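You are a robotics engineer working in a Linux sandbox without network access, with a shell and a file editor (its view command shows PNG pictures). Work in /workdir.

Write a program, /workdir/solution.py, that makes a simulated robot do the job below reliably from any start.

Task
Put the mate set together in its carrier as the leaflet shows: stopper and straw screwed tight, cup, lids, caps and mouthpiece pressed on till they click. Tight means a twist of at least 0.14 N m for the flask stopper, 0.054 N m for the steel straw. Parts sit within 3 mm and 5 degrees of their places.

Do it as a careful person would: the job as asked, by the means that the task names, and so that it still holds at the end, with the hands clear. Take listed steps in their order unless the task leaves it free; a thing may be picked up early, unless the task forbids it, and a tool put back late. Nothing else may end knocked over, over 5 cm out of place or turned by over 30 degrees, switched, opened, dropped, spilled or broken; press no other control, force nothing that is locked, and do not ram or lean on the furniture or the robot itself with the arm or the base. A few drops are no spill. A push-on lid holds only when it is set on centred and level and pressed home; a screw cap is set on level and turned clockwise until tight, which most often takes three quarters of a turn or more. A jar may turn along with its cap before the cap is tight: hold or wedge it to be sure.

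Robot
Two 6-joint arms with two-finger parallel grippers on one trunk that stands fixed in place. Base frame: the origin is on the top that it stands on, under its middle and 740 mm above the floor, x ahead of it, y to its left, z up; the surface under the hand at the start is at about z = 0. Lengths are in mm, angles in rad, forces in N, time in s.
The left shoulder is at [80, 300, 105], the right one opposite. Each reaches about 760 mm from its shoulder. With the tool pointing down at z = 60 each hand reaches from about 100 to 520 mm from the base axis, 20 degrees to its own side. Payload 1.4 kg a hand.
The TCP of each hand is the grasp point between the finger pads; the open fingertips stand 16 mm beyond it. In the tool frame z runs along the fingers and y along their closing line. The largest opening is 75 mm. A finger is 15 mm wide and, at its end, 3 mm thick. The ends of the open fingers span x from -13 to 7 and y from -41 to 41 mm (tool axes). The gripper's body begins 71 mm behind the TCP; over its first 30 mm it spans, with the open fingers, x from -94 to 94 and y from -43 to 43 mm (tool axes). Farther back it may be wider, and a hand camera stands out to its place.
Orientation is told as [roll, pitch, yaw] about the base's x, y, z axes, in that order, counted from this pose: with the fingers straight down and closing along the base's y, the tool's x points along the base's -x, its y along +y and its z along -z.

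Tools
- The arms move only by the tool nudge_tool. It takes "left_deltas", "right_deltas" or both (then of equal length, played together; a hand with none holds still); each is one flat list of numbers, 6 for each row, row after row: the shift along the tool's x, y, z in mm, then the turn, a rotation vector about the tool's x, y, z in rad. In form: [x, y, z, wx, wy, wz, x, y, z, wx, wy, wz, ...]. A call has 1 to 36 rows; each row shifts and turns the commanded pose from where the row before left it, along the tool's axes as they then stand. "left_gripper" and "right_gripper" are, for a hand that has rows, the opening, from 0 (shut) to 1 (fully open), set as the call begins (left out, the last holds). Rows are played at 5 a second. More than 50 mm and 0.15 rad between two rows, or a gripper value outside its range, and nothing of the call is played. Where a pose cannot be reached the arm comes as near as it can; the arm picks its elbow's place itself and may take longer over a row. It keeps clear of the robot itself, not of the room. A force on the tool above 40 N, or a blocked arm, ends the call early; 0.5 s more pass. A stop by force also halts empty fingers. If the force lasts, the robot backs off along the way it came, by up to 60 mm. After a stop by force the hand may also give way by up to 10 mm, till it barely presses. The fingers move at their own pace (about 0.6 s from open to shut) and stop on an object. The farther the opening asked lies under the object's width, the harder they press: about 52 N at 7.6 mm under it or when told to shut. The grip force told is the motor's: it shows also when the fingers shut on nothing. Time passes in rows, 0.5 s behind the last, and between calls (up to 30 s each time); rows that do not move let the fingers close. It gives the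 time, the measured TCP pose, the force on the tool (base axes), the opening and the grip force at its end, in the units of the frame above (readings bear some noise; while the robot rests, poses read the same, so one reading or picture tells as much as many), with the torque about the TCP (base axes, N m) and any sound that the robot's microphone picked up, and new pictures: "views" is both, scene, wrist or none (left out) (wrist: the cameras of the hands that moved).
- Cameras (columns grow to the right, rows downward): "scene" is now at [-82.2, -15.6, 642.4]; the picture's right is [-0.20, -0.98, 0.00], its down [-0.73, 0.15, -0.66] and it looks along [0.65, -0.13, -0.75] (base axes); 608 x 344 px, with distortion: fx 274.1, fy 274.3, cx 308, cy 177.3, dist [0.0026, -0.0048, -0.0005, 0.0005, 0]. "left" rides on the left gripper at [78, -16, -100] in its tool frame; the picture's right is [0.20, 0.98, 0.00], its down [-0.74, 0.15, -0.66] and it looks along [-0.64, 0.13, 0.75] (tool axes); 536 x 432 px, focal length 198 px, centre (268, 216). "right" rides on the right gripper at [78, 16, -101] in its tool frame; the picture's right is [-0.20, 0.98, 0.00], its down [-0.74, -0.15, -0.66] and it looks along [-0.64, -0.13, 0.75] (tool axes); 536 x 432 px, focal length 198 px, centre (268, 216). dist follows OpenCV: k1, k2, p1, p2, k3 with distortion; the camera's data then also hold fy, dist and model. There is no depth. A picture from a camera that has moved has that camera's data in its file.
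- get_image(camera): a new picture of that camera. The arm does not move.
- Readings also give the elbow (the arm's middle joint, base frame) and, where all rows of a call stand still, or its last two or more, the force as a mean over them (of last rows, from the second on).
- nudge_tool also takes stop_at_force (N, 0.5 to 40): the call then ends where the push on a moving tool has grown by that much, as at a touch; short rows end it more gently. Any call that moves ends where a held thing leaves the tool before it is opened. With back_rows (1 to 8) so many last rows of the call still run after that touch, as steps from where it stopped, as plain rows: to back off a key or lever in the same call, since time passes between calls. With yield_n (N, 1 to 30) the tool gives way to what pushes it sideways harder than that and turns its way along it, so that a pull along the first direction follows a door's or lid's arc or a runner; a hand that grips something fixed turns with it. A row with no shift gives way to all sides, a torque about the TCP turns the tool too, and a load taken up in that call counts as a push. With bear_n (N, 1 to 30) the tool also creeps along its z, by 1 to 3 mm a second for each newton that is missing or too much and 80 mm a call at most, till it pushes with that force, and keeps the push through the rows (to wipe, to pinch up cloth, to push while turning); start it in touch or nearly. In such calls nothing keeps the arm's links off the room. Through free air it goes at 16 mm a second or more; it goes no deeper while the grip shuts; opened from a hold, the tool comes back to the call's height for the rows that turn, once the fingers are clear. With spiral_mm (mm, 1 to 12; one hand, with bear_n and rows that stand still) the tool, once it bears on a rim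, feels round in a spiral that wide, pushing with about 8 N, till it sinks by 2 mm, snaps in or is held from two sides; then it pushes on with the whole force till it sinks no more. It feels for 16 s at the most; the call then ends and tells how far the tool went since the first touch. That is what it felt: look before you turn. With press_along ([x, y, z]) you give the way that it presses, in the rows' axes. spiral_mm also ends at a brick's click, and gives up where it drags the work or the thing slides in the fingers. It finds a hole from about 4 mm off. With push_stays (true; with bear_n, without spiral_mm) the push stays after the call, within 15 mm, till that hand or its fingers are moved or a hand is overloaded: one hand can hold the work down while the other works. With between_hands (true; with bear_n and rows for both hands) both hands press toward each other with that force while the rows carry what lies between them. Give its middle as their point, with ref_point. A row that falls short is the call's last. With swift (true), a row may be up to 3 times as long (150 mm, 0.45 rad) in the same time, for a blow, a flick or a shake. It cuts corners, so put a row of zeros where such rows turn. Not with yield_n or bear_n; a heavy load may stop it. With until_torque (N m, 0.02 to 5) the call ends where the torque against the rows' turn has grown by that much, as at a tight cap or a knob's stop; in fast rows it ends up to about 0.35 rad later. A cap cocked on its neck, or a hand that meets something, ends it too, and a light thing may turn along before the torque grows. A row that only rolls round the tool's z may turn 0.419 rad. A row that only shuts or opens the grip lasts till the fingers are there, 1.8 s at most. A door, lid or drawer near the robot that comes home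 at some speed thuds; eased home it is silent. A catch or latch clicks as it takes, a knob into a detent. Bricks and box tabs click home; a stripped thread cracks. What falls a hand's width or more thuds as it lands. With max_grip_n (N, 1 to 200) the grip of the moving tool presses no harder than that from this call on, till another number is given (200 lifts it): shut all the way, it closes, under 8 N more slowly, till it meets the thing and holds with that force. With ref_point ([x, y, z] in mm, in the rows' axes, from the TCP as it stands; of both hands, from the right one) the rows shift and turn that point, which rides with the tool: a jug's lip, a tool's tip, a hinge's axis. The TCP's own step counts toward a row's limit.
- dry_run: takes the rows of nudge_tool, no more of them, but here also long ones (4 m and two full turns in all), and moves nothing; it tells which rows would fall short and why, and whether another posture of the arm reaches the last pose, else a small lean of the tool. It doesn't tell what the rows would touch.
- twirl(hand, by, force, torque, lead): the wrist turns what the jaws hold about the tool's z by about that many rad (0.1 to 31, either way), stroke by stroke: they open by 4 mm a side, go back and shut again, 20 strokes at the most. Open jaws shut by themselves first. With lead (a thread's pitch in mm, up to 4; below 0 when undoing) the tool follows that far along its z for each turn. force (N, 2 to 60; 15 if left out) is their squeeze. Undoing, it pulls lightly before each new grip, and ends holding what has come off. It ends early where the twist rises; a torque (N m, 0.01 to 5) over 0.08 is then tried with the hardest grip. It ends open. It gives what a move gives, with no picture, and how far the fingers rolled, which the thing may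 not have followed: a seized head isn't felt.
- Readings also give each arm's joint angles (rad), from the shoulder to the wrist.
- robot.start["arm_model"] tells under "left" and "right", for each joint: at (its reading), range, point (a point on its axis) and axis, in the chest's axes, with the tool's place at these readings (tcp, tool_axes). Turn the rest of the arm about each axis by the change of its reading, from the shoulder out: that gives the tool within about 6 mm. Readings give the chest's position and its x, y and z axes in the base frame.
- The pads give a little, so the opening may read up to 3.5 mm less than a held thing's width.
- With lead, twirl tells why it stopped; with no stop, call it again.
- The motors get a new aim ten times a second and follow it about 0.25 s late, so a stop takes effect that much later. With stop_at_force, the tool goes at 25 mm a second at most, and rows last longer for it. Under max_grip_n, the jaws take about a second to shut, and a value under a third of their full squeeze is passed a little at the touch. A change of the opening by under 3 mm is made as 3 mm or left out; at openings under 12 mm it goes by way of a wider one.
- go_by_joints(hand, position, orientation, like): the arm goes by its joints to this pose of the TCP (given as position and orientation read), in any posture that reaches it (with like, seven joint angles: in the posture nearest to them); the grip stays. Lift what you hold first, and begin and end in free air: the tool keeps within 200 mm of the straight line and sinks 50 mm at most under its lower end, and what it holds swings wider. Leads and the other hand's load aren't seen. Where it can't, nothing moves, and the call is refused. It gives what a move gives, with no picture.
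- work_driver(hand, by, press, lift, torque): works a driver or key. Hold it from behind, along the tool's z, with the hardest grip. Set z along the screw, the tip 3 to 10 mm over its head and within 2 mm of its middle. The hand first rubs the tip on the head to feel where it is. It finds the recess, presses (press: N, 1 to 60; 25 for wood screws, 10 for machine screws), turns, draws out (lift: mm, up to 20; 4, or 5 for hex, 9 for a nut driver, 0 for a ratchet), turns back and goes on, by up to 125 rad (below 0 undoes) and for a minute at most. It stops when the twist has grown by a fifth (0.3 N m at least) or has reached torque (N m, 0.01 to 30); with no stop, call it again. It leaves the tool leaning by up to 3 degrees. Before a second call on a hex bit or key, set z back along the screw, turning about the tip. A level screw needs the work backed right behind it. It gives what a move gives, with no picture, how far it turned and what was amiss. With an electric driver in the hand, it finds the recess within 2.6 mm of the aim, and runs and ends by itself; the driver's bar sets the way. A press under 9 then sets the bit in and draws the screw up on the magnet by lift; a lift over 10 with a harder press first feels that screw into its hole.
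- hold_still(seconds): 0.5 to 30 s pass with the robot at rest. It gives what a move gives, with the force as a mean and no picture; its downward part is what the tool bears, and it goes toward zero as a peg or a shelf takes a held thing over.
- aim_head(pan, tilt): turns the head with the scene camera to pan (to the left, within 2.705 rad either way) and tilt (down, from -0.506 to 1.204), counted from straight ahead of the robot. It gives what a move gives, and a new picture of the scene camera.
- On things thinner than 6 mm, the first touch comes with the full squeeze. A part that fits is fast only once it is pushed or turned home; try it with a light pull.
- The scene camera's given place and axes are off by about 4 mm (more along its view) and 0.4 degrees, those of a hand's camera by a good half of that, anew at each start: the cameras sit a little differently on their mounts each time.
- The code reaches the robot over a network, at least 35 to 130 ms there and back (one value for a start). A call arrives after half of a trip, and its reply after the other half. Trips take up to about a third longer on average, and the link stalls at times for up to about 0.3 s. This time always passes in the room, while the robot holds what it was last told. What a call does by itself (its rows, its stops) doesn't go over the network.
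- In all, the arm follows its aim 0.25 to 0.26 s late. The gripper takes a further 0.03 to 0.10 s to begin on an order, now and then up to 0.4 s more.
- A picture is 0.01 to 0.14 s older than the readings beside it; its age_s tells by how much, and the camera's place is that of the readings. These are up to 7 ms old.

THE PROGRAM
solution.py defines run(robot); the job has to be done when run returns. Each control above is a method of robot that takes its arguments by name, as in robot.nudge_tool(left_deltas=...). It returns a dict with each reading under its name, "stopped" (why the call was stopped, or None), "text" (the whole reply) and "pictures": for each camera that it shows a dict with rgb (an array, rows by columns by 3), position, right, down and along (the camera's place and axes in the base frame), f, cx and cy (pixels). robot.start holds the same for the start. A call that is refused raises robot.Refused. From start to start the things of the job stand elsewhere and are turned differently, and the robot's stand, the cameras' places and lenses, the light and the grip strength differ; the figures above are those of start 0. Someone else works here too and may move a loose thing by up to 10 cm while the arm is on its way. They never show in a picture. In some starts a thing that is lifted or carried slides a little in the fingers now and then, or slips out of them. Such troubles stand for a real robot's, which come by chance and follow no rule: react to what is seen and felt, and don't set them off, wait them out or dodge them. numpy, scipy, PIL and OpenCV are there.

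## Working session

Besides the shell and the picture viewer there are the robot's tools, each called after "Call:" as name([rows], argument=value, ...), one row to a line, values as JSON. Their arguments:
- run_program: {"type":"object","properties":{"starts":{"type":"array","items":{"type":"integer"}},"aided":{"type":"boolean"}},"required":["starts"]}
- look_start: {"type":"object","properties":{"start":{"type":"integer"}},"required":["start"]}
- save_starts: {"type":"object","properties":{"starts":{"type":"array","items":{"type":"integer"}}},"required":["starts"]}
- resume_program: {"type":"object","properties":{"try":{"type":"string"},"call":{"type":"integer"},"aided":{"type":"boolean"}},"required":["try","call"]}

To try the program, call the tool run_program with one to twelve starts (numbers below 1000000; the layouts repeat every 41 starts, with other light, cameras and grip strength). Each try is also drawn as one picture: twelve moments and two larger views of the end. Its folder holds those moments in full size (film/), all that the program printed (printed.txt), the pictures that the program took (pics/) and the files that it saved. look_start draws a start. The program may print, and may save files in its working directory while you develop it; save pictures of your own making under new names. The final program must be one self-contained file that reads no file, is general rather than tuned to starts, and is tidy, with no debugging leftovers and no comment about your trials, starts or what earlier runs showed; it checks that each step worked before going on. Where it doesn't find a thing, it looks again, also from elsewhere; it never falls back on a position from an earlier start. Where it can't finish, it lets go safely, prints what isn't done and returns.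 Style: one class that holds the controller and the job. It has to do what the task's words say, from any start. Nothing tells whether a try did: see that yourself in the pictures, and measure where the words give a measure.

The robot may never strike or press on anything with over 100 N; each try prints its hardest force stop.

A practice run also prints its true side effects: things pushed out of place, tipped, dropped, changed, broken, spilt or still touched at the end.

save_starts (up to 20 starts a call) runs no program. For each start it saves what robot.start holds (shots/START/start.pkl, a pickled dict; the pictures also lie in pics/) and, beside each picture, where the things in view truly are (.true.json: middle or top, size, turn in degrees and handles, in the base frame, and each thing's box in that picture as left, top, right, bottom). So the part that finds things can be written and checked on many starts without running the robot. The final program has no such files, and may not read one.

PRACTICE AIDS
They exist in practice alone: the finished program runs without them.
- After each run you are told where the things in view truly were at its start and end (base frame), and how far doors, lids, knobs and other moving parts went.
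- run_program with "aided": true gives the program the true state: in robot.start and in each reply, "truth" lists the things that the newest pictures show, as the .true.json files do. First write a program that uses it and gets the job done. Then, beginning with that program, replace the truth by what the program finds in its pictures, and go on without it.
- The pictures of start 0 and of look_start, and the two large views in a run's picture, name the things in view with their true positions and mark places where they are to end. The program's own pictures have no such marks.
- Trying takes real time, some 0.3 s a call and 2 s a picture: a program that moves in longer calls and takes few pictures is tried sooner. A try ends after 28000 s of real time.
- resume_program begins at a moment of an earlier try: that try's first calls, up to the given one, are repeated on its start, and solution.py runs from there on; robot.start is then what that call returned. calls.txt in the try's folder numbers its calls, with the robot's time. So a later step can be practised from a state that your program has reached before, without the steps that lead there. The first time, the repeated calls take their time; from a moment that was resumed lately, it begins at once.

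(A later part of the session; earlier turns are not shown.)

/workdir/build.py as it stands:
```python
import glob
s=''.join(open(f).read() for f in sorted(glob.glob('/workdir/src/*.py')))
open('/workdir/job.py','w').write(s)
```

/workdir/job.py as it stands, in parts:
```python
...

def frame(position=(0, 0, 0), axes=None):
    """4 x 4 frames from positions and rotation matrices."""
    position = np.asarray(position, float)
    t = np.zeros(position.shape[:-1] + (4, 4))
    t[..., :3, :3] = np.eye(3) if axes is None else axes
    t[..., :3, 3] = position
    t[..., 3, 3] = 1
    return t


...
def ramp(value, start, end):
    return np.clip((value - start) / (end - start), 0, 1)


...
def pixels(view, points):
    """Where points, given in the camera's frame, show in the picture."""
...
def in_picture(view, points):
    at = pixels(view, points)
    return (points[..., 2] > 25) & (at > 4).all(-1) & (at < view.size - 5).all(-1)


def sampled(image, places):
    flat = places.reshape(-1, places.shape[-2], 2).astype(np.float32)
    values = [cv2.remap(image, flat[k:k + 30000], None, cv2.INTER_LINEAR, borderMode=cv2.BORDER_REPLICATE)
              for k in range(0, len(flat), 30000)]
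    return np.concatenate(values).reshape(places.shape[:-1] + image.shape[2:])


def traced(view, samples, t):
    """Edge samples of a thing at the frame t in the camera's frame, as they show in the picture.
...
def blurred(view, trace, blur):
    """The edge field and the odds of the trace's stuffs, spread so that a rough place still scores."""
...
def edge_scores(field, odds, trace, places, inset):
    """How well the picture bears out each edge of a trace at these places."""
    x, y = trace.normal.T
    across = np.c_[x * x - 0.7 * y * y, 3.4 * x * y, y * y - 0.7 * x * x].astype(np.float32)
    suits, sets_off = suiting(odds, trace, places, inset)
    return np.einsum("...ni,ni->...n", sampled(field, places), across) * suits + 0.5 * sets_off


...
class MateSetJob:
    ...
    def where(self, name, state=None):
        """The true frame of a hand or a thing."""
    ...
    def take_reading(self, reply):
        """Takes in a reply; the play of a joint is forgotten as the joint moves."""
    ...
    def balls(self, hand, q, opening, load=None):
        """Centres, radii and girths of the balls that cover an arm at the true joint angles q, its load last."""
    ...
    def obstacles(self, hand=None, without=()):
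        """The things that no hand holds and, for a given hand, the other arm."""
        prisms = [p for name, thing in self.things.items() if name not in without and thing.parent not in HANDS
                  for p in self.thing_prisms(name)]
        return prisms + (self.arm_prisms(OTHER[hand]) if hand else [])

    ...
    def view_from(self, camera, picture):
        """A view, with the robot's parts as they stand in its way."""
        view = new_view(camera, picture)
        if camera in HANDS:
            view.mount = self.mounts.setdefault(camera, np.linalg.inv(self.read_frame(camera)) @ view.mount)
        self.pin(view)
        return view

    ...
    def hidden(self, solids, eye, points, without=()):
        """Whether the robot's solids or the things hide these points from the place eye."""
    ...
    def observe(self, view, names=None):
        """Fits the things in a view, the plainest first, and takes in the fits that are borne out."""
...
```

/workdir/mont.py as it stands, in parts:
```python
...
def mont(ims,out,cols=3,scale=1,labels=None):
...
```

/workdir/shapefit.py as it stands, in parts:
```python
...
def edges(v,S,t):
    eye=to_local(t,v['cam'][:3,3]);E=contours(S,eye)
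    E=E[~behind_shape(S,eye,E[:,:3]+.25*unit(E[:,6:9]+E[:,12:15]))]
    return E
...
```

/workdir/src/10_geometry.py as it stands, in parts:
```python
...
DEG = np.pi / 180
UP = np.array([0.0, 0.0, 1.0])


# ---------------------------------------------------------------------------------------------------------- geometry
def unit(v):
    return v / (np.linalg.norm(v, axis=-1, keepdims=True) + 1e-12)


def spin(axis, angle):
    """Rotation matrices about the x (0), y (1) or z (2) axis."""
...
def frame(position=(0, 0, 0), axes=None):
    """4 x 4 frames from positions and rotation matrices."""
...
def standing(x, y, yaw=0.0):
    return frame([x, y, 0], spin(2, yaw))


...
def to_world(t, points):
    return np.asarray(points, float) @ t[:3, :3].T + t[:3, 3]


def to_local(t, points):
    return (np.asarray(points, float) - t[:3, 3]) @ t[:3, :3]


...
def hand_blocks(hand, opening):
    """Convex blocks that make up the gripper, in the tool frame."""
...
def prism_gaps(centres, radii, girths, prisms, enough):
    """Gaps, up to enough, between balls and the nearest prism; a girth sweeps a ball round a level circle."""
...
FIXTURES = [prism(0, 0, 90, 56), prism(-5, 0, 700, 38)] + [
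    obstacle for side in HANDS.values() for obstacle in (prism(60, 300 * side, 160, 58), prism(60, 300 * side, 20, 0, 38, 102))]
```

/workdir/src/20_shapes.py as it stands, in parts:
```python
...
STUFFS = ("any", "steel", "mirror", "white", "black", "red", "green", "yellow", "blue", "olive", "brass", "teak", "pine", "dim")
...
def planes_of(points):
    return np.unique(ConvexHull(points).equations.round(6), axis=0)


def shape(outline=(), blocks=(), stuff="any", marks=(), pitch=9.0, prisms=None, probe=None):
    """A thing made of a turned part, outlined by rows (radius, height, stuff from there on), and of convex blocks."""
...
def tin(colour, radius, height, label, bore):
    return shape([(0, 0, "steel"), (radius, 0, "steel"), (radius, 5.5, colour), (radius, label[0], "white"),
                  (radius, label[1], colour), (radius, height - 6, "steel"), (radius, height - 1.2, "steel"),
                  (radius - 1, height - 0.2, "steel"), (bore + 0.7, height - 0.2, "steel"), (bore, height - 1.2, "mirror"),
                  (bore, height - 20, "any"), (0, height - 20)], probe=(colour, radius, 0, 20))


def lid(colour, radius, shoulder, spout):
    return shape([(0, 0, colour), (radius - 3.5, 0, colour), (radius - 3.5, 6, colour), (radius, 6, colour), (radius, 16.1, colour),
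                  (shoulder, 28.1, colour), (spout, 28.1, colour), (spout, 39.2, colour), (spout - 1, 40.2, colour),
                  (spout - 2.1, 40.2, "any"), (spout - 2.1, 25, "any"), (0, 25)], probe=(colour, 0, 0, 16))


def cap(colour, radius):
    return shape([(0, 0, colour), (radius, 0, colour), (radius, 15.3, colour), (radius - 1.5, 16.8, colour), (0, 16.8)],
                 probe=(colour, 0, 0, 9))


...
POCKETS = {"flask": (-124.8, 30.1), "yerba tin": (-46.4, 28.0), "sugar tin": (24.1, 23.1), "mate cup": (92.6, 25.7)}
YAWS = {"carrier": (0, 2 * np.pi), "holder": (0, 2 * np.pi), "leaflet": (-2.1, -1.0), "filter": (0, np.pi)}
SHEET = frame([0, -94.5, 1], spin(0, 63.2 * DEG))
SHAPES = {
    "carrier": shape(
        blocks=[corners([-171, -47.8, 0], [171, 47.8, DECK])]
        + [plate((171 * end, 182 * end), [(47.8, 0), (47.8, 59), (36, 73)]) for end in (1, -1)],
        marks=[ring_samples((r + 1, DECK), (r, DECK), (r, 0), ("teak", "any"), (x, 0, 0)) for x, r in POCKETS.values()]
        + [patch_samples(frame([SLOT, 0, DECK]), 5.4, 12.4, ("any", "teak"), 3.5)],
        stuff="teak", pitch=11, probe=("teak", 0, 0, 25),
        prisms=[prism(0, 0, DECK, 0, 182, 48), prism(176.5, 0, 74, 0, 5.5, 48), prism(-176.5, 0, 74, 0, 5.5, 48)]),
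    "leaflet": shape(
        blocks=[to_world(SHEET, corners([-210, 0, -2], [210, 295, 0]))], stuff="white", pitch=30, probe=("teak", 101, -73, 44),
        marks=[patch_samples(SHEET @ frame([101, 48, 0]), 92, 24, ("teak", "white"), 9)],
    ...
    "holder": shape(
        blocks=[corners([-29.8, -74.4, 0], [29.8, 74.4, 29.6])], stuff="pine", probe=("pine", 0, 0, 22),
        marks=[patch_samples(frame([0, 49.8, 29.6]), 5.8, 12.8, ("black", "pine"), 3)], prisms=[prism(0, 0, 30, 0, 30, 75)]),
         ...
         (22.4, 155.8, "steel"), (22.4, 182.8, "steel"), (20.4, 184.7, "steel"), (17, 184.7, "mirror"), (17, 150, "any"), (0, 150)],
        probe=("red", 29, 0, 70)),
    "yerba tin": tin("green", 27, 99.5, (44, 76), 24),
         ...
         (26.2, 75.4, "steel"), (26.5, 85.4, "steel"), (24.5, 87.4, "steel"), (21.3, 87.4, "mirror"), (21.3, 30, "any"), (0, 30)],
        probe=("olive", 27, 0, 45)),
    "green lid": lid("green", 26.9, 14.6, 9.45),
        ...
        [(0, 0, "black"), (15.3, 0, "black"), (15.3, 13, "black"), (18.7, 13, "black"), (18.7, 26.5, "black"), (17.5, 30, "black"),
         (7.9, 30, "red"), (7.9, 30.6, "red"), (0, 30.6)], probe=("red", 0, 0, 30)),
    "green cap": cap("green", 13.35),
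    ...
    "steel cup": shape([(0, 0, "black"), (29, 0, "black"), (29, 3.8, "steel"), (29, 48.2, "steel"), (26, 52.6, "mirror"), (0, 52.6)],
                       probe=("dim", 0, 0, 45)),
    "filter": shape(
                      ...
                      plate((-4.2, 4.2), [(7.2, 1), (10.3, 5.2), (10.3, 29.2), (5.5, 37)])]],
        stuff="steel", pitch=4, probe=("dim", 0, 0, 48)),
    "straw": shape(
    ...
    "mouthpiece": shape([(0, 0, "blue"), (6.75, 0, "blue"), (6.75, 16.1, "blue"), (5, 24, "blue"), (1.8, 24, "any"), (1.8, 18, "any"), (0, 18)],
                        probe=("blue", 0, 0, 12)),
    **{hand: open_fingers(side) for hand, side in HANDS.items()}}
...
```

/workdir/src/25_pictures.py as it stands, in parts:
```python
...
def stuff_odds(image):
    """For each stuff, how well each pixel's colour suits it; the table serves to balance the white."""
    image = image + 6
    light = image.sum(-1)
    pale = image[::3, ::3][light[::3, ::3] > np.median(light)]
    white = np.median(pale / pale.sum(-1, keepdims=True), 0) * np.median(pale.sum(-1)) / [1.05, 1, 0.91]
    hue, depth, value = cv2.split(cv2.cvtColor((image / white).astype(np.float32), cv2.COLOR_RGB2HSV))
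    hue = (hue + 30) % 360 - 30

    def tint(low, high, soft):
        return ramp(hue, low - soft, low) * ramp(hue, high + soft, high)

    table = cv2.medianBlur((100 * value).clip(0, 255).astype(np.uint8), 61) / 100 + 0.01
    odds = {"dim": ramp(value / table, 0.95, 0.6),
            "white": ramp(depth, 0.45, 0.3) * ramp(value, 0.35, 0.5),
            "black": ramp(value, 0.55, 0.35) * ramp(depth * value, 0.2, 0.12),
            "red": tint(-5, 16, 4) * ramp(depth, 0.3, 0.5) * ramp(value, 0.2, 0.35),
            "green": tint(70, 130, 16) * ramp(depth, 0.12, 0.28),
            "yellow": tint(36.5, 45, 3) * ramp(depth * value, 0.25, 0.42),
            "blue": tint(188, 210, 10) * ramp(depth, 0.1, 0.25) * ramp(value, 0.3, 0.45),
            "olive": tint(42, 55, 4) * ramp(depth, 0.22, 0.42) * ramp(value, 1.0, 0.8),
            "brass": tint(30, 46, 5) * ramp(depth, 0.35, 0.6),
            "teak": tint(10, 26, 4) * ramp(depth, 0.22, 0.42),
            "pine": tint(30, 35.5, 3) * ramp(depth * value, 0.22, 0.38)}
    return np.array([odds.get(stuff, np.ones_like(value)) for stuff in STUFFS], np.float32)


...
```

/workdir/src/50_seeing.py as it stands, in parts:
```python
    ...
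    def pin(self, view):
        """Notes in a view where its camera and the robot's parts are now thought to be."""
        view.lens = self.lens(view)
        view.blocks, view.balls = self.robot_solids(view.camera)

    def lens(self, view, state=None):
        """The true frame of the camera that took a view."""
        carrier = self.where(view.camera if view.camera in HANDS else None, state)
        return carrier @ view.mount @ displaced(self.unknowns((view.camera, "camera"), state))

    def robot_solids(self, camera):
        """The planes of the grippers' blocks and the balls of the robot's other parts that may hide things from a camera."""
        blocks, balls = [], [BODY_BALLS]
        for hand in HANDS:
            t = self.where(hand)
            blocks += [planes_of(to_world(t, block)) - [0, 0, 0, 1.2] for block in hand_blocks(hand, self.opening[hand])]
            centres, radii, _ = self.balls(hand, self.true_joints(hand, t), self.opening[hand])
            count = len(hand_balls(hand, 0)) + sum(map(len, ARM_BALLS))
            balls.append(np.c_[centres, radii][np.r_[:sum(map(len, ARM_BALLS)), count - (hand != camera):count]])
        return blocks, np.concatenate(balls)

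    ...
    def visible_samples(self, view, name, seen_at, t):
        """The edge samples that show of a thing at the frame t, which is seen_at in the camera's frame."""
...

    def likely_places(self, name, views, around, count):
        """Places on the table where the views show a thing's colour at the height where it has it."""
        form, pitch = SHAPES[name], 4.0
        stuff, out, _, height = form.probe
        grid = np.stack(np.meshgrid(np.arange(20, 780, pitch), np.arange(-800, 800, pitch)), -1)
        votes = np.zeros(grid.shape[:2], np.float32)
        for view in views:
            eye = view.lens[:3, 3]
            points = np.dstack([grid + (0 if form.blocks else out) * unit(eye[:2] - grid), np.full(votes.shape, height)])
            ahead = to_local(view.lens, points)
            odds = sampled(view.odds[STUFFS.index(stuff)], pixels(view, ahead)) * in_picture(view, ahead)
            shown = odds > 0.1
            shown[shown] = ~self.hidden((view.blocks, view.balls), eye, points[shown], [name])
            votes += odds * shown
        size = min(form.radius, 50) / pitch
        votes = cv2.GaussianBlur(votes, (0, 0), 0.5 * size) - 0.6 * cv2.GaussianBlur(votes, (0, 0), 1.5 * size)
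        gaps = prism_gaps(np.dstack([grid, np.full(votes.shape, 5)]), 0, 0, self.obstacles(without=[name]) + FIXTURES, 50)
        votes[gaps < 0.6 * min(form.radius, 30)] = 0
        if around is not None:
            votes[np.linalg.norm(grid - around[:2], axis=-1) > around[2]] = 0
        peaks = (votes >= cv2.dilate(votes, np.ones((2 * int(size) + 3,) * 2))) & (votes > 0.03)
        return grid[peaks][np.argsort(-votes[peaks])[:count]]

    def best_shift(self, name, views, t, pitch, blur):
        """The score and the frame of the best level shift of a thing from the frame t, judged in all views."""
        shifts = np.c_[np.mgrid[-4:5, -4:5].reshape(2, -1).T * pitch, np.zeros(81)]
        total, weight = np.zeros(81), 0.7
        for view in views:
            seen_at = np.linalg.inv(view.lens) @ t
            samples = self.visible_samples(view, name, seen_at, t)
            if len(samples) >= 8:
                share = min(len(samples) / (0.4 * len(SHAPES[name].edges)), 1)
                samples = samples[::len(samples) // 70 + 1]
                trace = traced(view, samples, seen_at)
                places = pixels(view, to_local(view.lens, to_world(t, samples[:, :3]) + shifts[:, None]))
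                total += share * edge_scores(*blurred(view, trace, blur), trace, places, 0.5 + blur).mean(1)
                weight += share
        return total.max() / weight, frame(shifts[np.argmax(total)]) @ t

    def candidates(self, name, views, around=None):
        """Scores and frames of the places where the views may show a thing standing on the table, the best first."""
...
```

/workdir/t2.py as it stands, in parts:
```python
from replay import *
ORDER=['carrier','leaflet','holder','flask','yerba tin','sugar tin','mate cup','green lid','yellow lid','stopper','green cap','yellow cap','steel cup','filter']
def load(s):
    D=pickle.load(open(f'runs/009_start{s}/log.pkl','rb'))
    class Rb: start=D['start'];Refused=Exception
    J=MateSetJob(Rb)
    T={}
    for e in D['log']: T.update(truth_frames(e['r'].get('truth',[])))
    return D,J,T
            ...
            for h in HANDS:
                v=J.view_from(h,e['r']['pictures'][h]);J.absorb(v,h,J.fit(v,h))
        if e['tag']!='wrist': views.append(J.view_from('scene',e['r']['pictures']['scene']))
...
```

View /workdir/v/a.png

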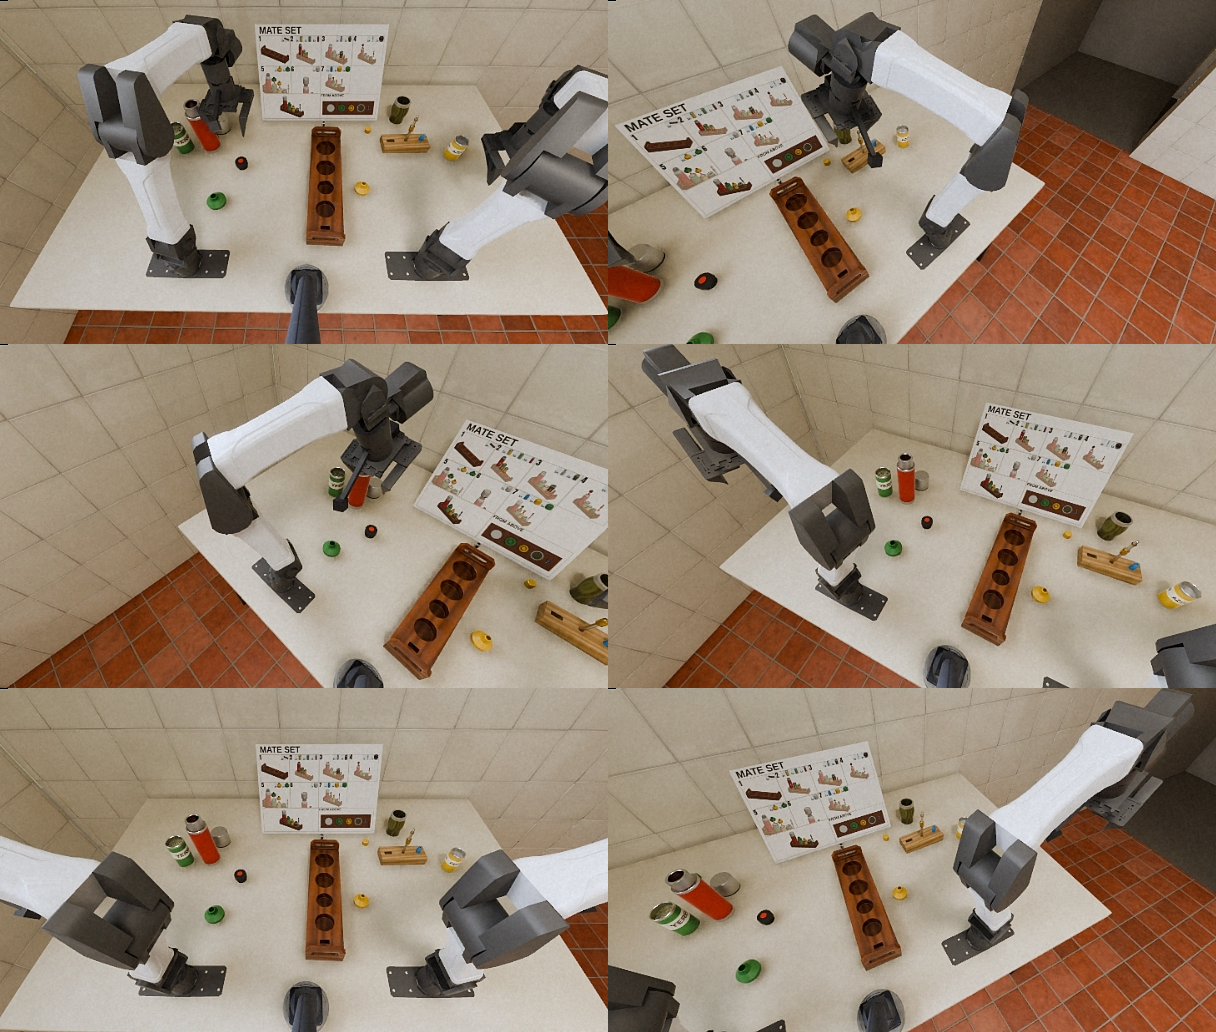

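```bash
cd /workdir; python - <<'E'
s=open('src/50_seeing.py').read()
i=s.index('    def likely_places')
s=s[:i]+'''    def likely_places(self, name, views, around, count):
        """Frames on the table where the views show a thing's colour in the form and at the height where it has it."""
        form, pitch = SHAPES[name], 4.0
        stuff, (x, y, height), (length, width), out = form.probe
        grid = np.stack(np.meshgrid(np.arange(0, 780, pitch), np.arange(-800, 800, pitch)), -1)
        votes, voters = np.zeros((2,) + grid.shape[:2], np.float32)
        for view in views:
            eye = view.lens[:3, 3]
            points = np.dstack([grid + out * unit(eye[:2] - grid), np.full(votes.shape, height)])
            ahead = to_local(view.lens, points)
            at = pixels(view, ahead)
            shown = in_picture(view, ahead) * sampled(self.unexplained(view, name), at)
            votes += shown * sampled(view.odds[STUFFS.index(stuff)], at)
            voters += shown
        votes /= voters + 0.3
        gaps = prism_gaps(np.dstack([grid, np.full(votes.shape, 5)]), 0, 0, self.obstacles(without=[name]) + FIXTURES, 50)
        allowed = gaps > 0.6 * min(form.radius, 30)
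        if around is not None:
            allowed &= np.linalg.norm(grid - around[:2], axis=-1) < around[2]
        rim, yaws = min(width, 25) + 4, np.arange(*YAWS[name], 12 / length) if length > width else np.zeros(1)
        reach = int((length + rim) / pitch) + 2
        cells, scores = np.mgrid[-reach:reach + 1, -reach:reach + 1].T * pitch, []
        for yaw in yaws:
            outside = np.linalg.norm(np.maximum(np.abs(cells @ spin(2, yaw)[:2, :2]) - [length - width, 0], 0), axis=-1) - width
            inner, outer = ramp(outside, 2, -2), ramp(outside, 0, 4) * ramp(outside, rim + 4, rim)
            scores.append(cv2.filter2D(votes, -1, inner / inner.sum() - 0.7 * outer / outer.sum()) * allowed)
        score, yaws = np.max(scores, 0), yaws[np.argmax(scores, 0)]
        peaks = np.argwhere((score >= cv2.dilate(score, np.ones((2 * int(width / pitch) + 3,) * 2))) & (score > 0.03))
        return [standing(*grid[row, column], yaws[row, column]) @ frame([-x, -y, 0])
                for row, column in peaks[np.argsort(-score[tuple(peaks.T)])[:count]]]

    def unexplained(self, view, name):
        """A mask of a view that is dim where the robot or a known thing, other than the named one, shows."""
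        mask = np.ones(view.image.shape[:2], np.float32)
        hulls = [(to_world(self.where(other), SHAPES[other].edges[:, :3]), 0.05) for other in self.things if other != name]
        for points, value in hulls + [(points, 0.0) for points in view.robot]:
            ahead = to_local(view.lens, points)
            ahead = ahead[ahead[:, 2] > 10]
            if len(ahead) > 2:
                cv2.fillConvexPoly(mask, cv2.convexHull(pixels(view, ahead).clip(-9999, 9999).round().astype(np.int32)), value)
        return cv2.erode(mask, np.ones((3, 3)))

    def best_shift(self, name, views, t, pitch, blur):
        """The score and the frame of the best level shift of a thing from the frame t, judged in all views."""
        shifts = np.c_[np.mgrid[-4:5, -4:5].reshape(2, -1).T * pitch, np.zeros(81)]
        total, weight = np.zeros(81), 0.7
        for view in views:
            seen_at = np.linalg.inv(view.lens) @ t
            samples = self.visible_samples(view, name, seen_at, t)
            if len(samples) >= 8:
                share = min(len(samples) / (0.4 * len(SHAPES[name].edges)), 1)
                samples = samples[::len(samples) // 70 + 1]
                trace = traced(view, samples, seen_at)
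                places = pixels(view, to_local(view.lens, to_world(t, samples[:, :3]) + shifts[:, None]))
                total += share * edge_scores(*blurred(view, trace, blur), trace, places, 0.5 + blur).mean(1)
                weight += share
        return total.max() / weight, frame(shifts[np.argmax(total)]) @ t

    def candidates(self, name, views, around=None):
        """Scores and frames of the places where the views may show a thing standing on the table, the best first."""
        form, found = SHAPES[name], []
        pitch, turn = np.clip(form.radius / 6, 2.5, 6), min(10 / form.radius, 0.4)
        for t in self.likely_places(name, views, around, 3 if form.radius > 50 else 6):
            _, t = self.best_shift(name, views, t, pitch, 1.5)
            yaws = {"carrier": (0, np.pi), "holder": (0, np.pi), "filter": np.arange(0, np.pi, 0.8)}.get(name, [0])
            for yaw in yaws:
                found.append(max((self.best_shift(name, views, t @ standing(0, 0, yaw + turn * part), pitch / 3, 0.9)
                                  for part in ((-1, -0.5, 0, 0.5, 1) if form.radius > 50 else (0,))), key=lambda pair: pair[0]))
        return sorted(found, key=lambda pair: -pair[0])
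'''
s=s.replace('''        view.blocks, view.balls = self.robot_solids(view.camera)
''','''        blocks, view.balls = self.robot_solids(view.camera)
        view.blocks = [planes_of(block) - [0, 0, 0, 1.2] for block in blocks]
        view.robot = blocks + list(view.balls[:, None, :3] + view.balls[:, None, 3:] * CIRCLE @ view.lens[:3, :3].T)
''')
s=s.replace('''blocks += [planes_of(to_world(t, block)) - [0, 0, 0, 1.2] for block in hand_blocks(hand, self.opening[hand])]''','''blocks += [to_world(t, block) for block in hand_blocks(hand, self.opening[hand])]''')
s=s.replace('"""The planes of the grippers\' blocks','"""The grippers\' blocks')
open('src/50_seeing.py','w').write(s)
s=open('src/10_geometry.py').read()
s=s.replace('''UP = np.array([0.0, 0.0, 1.0])
''','''UP = np.array([0.0, 0.0, 1.0])
CIRCLE = np.array([[np.cos(angle), np.sin(angle), 0] for angle in np.arange(12) * np.pi / 6])
''')
open('src/10_geometry.py','w').write(s)
s=open('src/20_shapes.py').read()
for a,b in [('probe=(colour, radius, 0, 20)','probe=(colour, (0, 0, 22), (0.7 * radius,) * 2, radius)'),
 ('probe=(colour, 0, 0, 16)','probe=(colour, (0, 0, 16), (radius,) * 2, 0)'),
 ('probe=(colour, 0, 0, 9)','probe=(colour, (0, 0, 9), (radius,) * 2, 0)'),
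 ('probe=("teak", 0, 0, 25)','probe=("teak", (0, 0, 25), (190, 55), 0)'),
 ('probe=("teak", 101, -73, 44)','probe=("teak", (101, -73, 44), (95, 24), 0)'),
 ('probe=("pine", 0, 0, 22)','probe=("pine", (0, 0, 18), (80, 34), 0)'),
 ('probe=("red", 29, 0, 70)','probe=("red", (0, 0, 70), (28, 28), 29)'),
 ('probe=("olive", 27, 0, 45)','probe=("olive", (0, 0, 40), (26, 26), 27)'),
 ('probe=("red", 0, 0, 30)','probe=("red", (0, 0, 30), (8, 8), 0)'),
 ('probe=("dim", 0, 0, 45)','probe=("dim", (0, 0, 28), (30, 30), 0)'),
 ('probe=("dim", 0, 0, 48)','probe=("dim", (0, 0, 45), (7, 7), 0)'),
 ('probe=("blue", 0, 0, 12)','probe=("blue", (0, 0, 12), (7, 7), 0)'),
 ('YAWS = {"carrier": (0, 2 * np.pi), "holder": (0, 2 * np.pi), "leaflet": (-2.1, -1.0), "filter": (0, np.pi)}','YAWS = {"carrier": (0, np.pi), "holder": (0, np.pi), "leaflet": (-2.1, -1.0)}')]:
    assert a in s,a
    s=s.replace(a,b)
s=s.replace('(80, 34)','(34, 80)')
open('src/20_shapes.py','w').write(s)
s=open('src/50_seeing.py').read()
s=s.replace("stuff, (x, y, height), (length, width), out = form.probe","stuff, (x, y, height), sides, out = form.probe\n        length, width = max(sides), min(sides)")
s=s.replace("- [length - width, 0], 0)","- sides + width, 0)")
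open('src/50_seeing.py','w').write(s)
E
python build.py; cat > r2.sh <<'E'
export OMP_NUM_THREADS=1
python $1 1 4 7 11 13 > o1.txt 2>&1 & python $1 14 19 22 29 37 > o2.txt 2>&1; wait; grep -h -A0 -E '<<<|Error|line' o1.txt o2.txt; grep -h -v ' ' o1.txt
E
sh r2.sh t2.py
```

```text
1 green cap  0.3s 0.68/403 0.54/201 0.46/179 0.45/390 <<<<
--
1 steel cup  0.5s 0.38/150 0.33/2 0.24/152 0.11/247 <<<<
1 filter     0.7s 0.26/370/60 0.25/369/14 0.24/328/60 0.24/329/-78 <<<<
--
4 carrier    0.8s 0.45/77/1 0.35/79/-179 0.24/826/6 0.21/827/-172 <<<<
4 leaflet    0.4s 0.14/477/-27 0.05/769/1 0.03/810/3 <<<<
--
4 flask      0.6s 0.20/192 0.20/194 0.20/189 0.19/188 <<<<
--
4 green lid  0.5s 0.34/140 0.19/6 0.18/369 0.08/197 <<<<
--
4 yellow cap 0.4s 0.83/232 0.82/5 0.55/90 0.25/302 <<<<
4 steel cup  0.5s 0.31/507 0.31/177 0.30/485 0.27/414 <<<<
4 filter     0.7s 0.31/440/-39 0.31/439/7 0.31/381/49 0.30/439/-85 <<<<
--
7 leaflet    0.3s 0.10/478/-31 0.09/735/22 0.01/806/13 <<<<
--
7 flask      0.4s 0.46/23 0.16/1167 0.11/1139 0.11/1180 <<<<
--
7 stopper    0.4s 0.12/444 0.12/9 0.06/1406 0.05/1262 <<<<
7 green cap  0.3s 0.90/231 0.72/6 0.39/322 0.39/387 <<<<
--
7 filter     0.7s 0.32/425/-2 0.32/424/86 0.32/424/40 0.29/428/-48 <<<<
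--
11 yellow lid 0.4s 0.16/331 0.11/191 0.04/1399 0.03/1579 <<<<
--
11 yellow cap 0.3s 0.30/211 0.05/1277 0.05/1243 0.03/239 <<<<
11 steel cup  0.4s 0.62/726 0.45/2 0.16/913 0.12/568 <<<<
11 filter     0.4s 0.23/296/80 0.22/293/-54 0.21/541/80 0.19/296/38 <<<<
--
13 filter     0.6s 0.25/243/-19 0.22/245/-19 0.22/30/-65 0.22/242/73 <<<<
--
14 carrier    0.8s 0.54/51/-179 0.37/59/1 0.26/787/5 0.19/789/-175 <<<<
--
14 sugar tin  0.5s 0.32/345 0.31/5 0.21/380 0.16/379 <<<<
--
14 steel cup  0.4s 0.24/84 0.21/7 0.20/666 0.16/668 <<<<
14 filter     0.6s 0.29/566/68 0.29/565/-66 0.28/565/26 0.17/408/-20 <<<<
--
22 leaflet    0.4s 0.14/448/-27 0.13/668/1 0.10/782/-1 <<<<
--
22 flask      0.4s 0.25/34 0.12/360 0.06/1199 0.06/118 <<<<
--
22 sugar tin  0.6s 0.34/377 0.16/297 0.11/177 0.10/605 <<<<
--
22 green lid  0.3s 0.21/379 0.14/484 0.01/114 0.00/27 <<<<
--
22 green cap  0.3s 0.72/346 0.16/253 0.00/251 0.00/380 <<<<
--
22 steel cup  0.5s 0.28/192 0.27/286 0.20/150 0.17/463 <<<<
22 filter     0.6s 0.22/771/-73 0.20/409/19 0.20/410/-27 0.19/410/65 <<<<
--
29 carrier    0.8s 0.58/31/179 0.50/15/-1 0.13/613/87 0.09/532/115 <<<<
--
29 filter     0.6s 0.25/319/10 0.21/320/-36 0.18/318/-82 0.17/319/56 <<<<
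--
37 leaflet    0.4s 0.13/638/1 0.12/547/-32 0.04/746/17 <<<<
--
37 filter     0.8s 0.35/242/-15 0.32/243/77 0.32/244/31 0.32/242/-61 <<<<
7.357869863510132
7.7354958057403564
7.258451461791992
6.273082256317139
6.818963527679443
```

```bash
cd /workdir; cat > t3.py <<'E'
from t2 import *
ims=[]
for s in map(int,sys.argv[1:]):
    D,J,T=load(s)
    e=D['log'][4];J.take_reading(e['r']);v=J.view_from('scene',e['r']['pictures']['scene'])
    im=e['r']['pictures']['scene']['rgb'].copy()
    ims+= [im,(np.dstack([v.odds[STUFFS.index(k)] for k in('teak','green','yellow')])*255).astype(np.uint8)]
mont(ims,'v/a.png',2)
E
python t3.py 4 7 22 14
```

```text
(no output)
```

View /workdir/v/a.png

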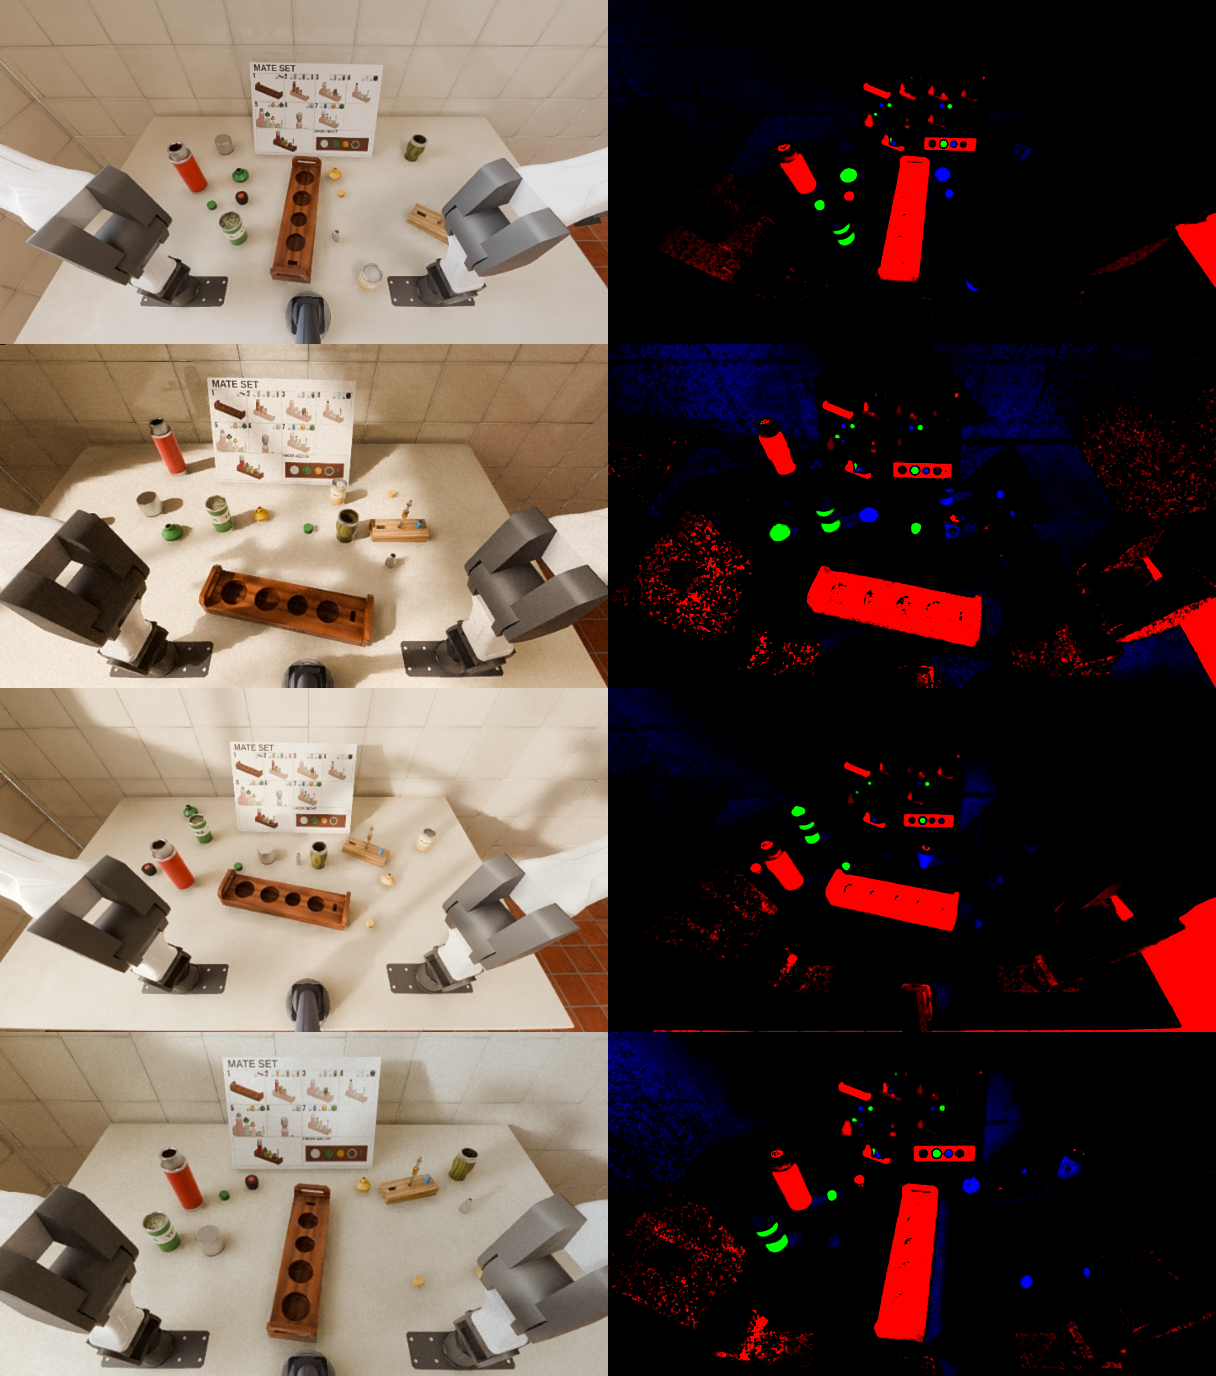

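```bash
cd /workdir; cat > t4.py <<'E'
from t2 import *
def hsv(image):
    image=image+6;light=image.sum(-1);pale=image[::3,::3][light[::3,::3]>np.median(light)]
    white=np.median(pale/pale.sum(-1,keepdims=True),0)*np.median(pale.sum(-1))/[1.05,1,0.91]
    return cv2.cvtColor((image/white).astype(np.float32),cv2.COLOR_RGB2HSV)
W=np.full((2,420,1260,3),255,np.uint8)
col={'yellow lid':(255,160,0),'yellow cap':(255,160,0),'sugar tin':(255,0,0),'holder':(0,0,255),'mate cup':(0,160,0),None:(120,120,120)}
for s in (1,4,7,11,13,14,19,22,29,37):
    D,J,T=load(s)
    for n,t in T.items(): J.put(n,t,[.3,.3,.05,0,0,.3*DEG*(len(SHAPES[n].blocks)>0)])
    for e in D['log'][3:]:
        J.take_reading(e['r']);c=e['cams'][0];v=J.view_from(c,e['r']['pictures'][c]);J.observe(v);H=hsv(v.image);eye=v.lens[:3,3]
        for n in col:
            if n is None: P=np.c_[J.rng.uniform(100,700,60),J.rng.uniform(-600,600,60),np.zeros(60)+.5]
            else:
                t=J.where(n);u=unit((eye-t[:3,3])*[1,1,0]);w=np.cross(UP,u);a=J.rng.uniform(-.8,.8,(8,1));d=u*np.cos(a)+w*np.sin(a)
                P=t[:3,3]+{'yellow lid':d*17+22*UP,'yellow cap':d*4+16*UP,'sugar tin':d*22+20*UP,'holder':d*20+29*UP,'mate cup':d*27+40*UP}[n]
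            A=to_local(v.lens,P);ok=in_picture(v,A)&~J.hidden((v.blocks,v.balls),eye,P,[n]);at=pixels(v,A[ok]).round().astype(int)
            for h,d,val in H[at[:,1],at[:,0]]:
                k=int(c!='scene')
                for o,(x,y) in enumerate([((h-10)*6,d*400),(val*250,d*400),((h-10)*6,val*250)]):
                    if 0<x<415: cv2.circle(W[k],(int(x)+420*o,410-int(y)),1,col[n],-1)
for k in(0,1):
    for o in range(3):
        for i in range(8):
            x=int(i*60) if o!=1 else int(i*50);cv2.putText(W[k],str(10+10*i) if o!=1 else '%.1f'%(i*.2),(x+420*o,418),0,.35,(0,0,0))
            cv2.putText(W[k],'%.2f'%(i*50/(400 if o<2 else 250)),(420*o,410-50*i),0,.35,(0,0,0))
mont(list(W),'v/a.png',1)
E
OMP_NUM_THREADS=1 python t4.py
```

```text
(no output)
```

View /workdir/v/a.png

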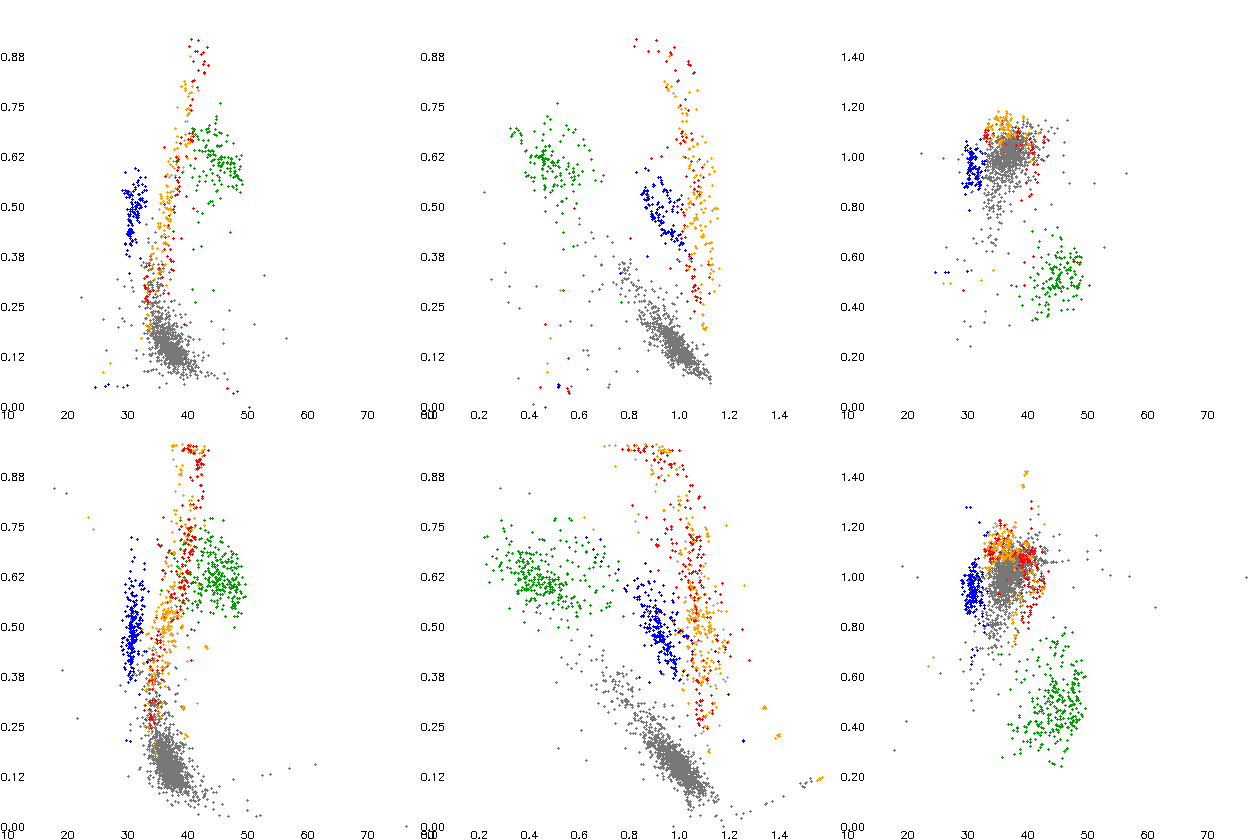

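```bash
cd /workdir; python - <<'E'
s=open('src/25_pictures.py').read()
s=s.replace('''    def tint(low, high, soft):
        return ramp(hue, low - soft, low) * ramp(hue, high + soft, high)
''','''    vivid = ramp(depth + 0.8 * value, 1.02, 1.14)

    def tint(low, high, soft):
        return ramp(hue, low - soft, low) * ramp(hue, high + soft, high)
''')
s=s.replace('"yellow": tint(36.5, 45, 3) * ramp(depth * value, 0.25, 0.42)','"yellow": tint(30 + 10 * depth, 46, 2.5) * vivid * ramp(value, 0.5, 0.75) * ramp(depth, 0.12, 0.22)')
s=s.replace('"olive": tint(42, 55, 4) * ramp(depth, 0.22, 0.42) * ramp(value, 1.0, 0.8)','"olive": tint(40, 55, 4) * ramp(depth, 0.3, 0.48) * ramp(value, 0.95, 0.75)')
s=s.replace('"pine": tint(30, 35.5, 3) * ramp(depth * value, 0.22, 0.38)','"pine": tint(28.5, 33, 3) * vivid * ramp(depth, 0.2, 0.35)')
open('src/25_pictures.py','w').write(s)
s=open('src/50_seeing.py').read()
s=s.replace('''        for t in self.likely_places(name, views, around, 3 if form.radius > 50 else 6):
            _, t = self.best_shift(name, views, t, pitch, 1.5)
''','''        rough = [self.best_shift(name, views, t, pitch, 1.5) for t in self.likely_places(name, views, around, 9)]
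        for _, t in sorted(rough, key=lambda pair: -pair[0])[:3]:
''')
open('src/50_seeing.py','w').write(s)
E
python build.py; sed -i "s/ORDER=\['carrier','leaflet','holder','flask'/ORDER=['carrier','flask','leaflet','holder'/" t2.py; sh r2.sh t2.py
```

```text
1 green cap  0.3s 0.68/403 0.46/179 0.45/390 <<<<
--
1 steel cup  0.4s 0.54/662 0.38/150 0.35/136 <<<<
1 filter     0.4s 0.26/370/60 0.25/369/14 0.25/465/14 0.24/328/60 <<<<
--
4 carrier    0.9s 0.45/77/1 0.35/79/-179 0.24/826/6 0.21/827/-172 <<<<
--
4 steel cup  0.4s 0.45/324 0.36/6 0.31/507 <<<<
--
7 flask      0.3s 0.54/18 0.25/70 0.16/1167 <<<<
--
11 yellow lid 0.3s 0.16/332 0.11/188 0.04/456 <<<<
--
11 yellow cap 0.3s 0.36/211 0.06/448 0.00/8 <<<<
11 steel cup  0.4s 0.62/726 0.45/2 0.19/299 <<<<
11 filter     0.4s 0.23/296/80 0.22/293/-54 0.21/541/80 0.21/302/80 <<<<
--
13 steel cup  0.4s 0.32/238 0.29/3 0.09/474 <<<<
13 filter     0.5s 0.25/243/-19 0.22/245/-19 0.22/30/-65 0.22/242/73 <<<<
--
14 carrier    0.9s 0.54/51/-179 0.37/59/1 0.26/787/5 0.24/349/97 <<<<
--
14 steel cup  0.4s 0.44/146 0.39/342 0.33/274 <<<<
14 filter     0.4s 0.29/566/68 0.29/565/-66 0.28/9/26 0.28/581/26 <<<<
--
22 steel cup  0.4s 0.30/214 0.23/40 0.12/496 <<<<
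22 filter     0.4s 0.41/254/-27 0.35/253/65 0.35/253/-73 0.34/254/19 <<<<
--
29 carrier    1.0s 0.58/31/179 0.50/15/-1 0.13/613/87 0.09/532/115 <<<<
--
29 holder     0.3s 0.33/15/7 0.30/17/179 <<<<
--
29 yellow cap 0.3s 0.71/336 0.70/3 0.45/151 <<<<
--
37 steel cup  0.4s 0.52/264 0.39/623 0.35/5 <<<<
37 filter     0.4s 0.24/488/31 0.17/488/77 0.17/487/-15 0.15/486/-61 <<<<
6.269118785858154
5.988672733306885
5.816056966781616
5.619269847869873
5.964453220367432
```

```bash
cd /workdir; cat > t3.py <<'E'
from t2 import *
ims=[]
for s in map(int,sys.argv[1:]):
    D,J,T=load(s)
    for n,t in T.items(): J.put(n,t,[.3,.3,.05,0,0,0])
    for k in (1,4,7):
        e=D['log'][k];J.take_reading(e['r']);c=e['cams'][0];v=J.view_from(c,e['r']['pictures'][c])
        m=J.unexplained(v,'carrier');im=(v.image*(.45+.55*m[...,None])).astype(np.uint8)
        ims+= [im if c=='scene' else im[::-1,::-1]]
mont(ims,'v/a.png',3,.8)
E
python t3.py 4 11 14
```

```text
(no output)
```

View /workdir/v/a.png

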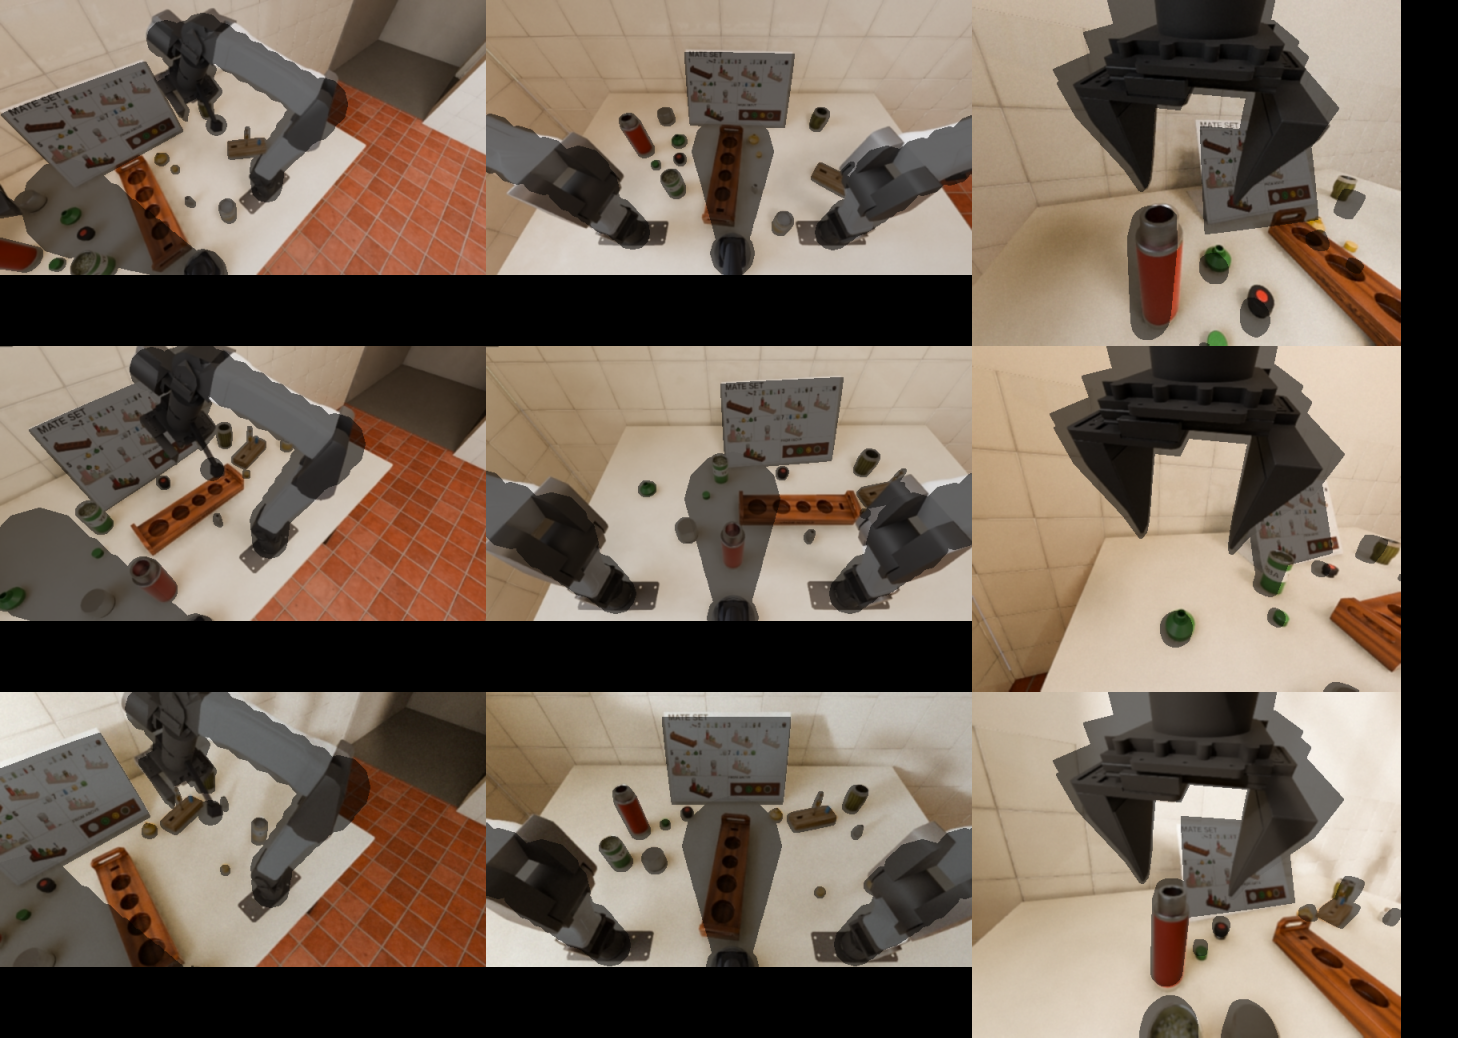

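```bash
cd /workdir; cat > t3.py <<'E'
from t2 import *
ims=[]
for s in map(int,sys.argv[1:]):
    D,J,T=load(s)
    for n,t in T.items(): J.put(n,t,[.3,.3,.05,0,0,0])
    for k in (8,12):
        e=D['log'][k];J.take_reading(e['r']);c=e['cams'][0];v=J.view_from(c,e['r']['pictures'][c]);J.observe(v)
        im=v.image.astype(np.uint8).copy()
        for x in (0,-50,-100):
          for z in range(0,600,50):
            A=to_local(v.lens,[[x,0,z]])
            if in_picture(v,A)[0]: cv2.circle(im,tuple(pixels(v,A)[0].round().astype(int)),2,(255,0,255) if x==0 else (0,255,255),-1)
        ims+= [im if c=='scene' else im[::-1,::-1]]
    print(D['log'][4]['r']['pictures']['scene']['position'],D['log'][1]['r']['pictures']['scene']['position'])
mont(ims,'v/a.png',2,1)
E
python t3.py 4 
```

```text
[-83.8   0.2 638. ] [-104.3  -51.9  637.9]
```

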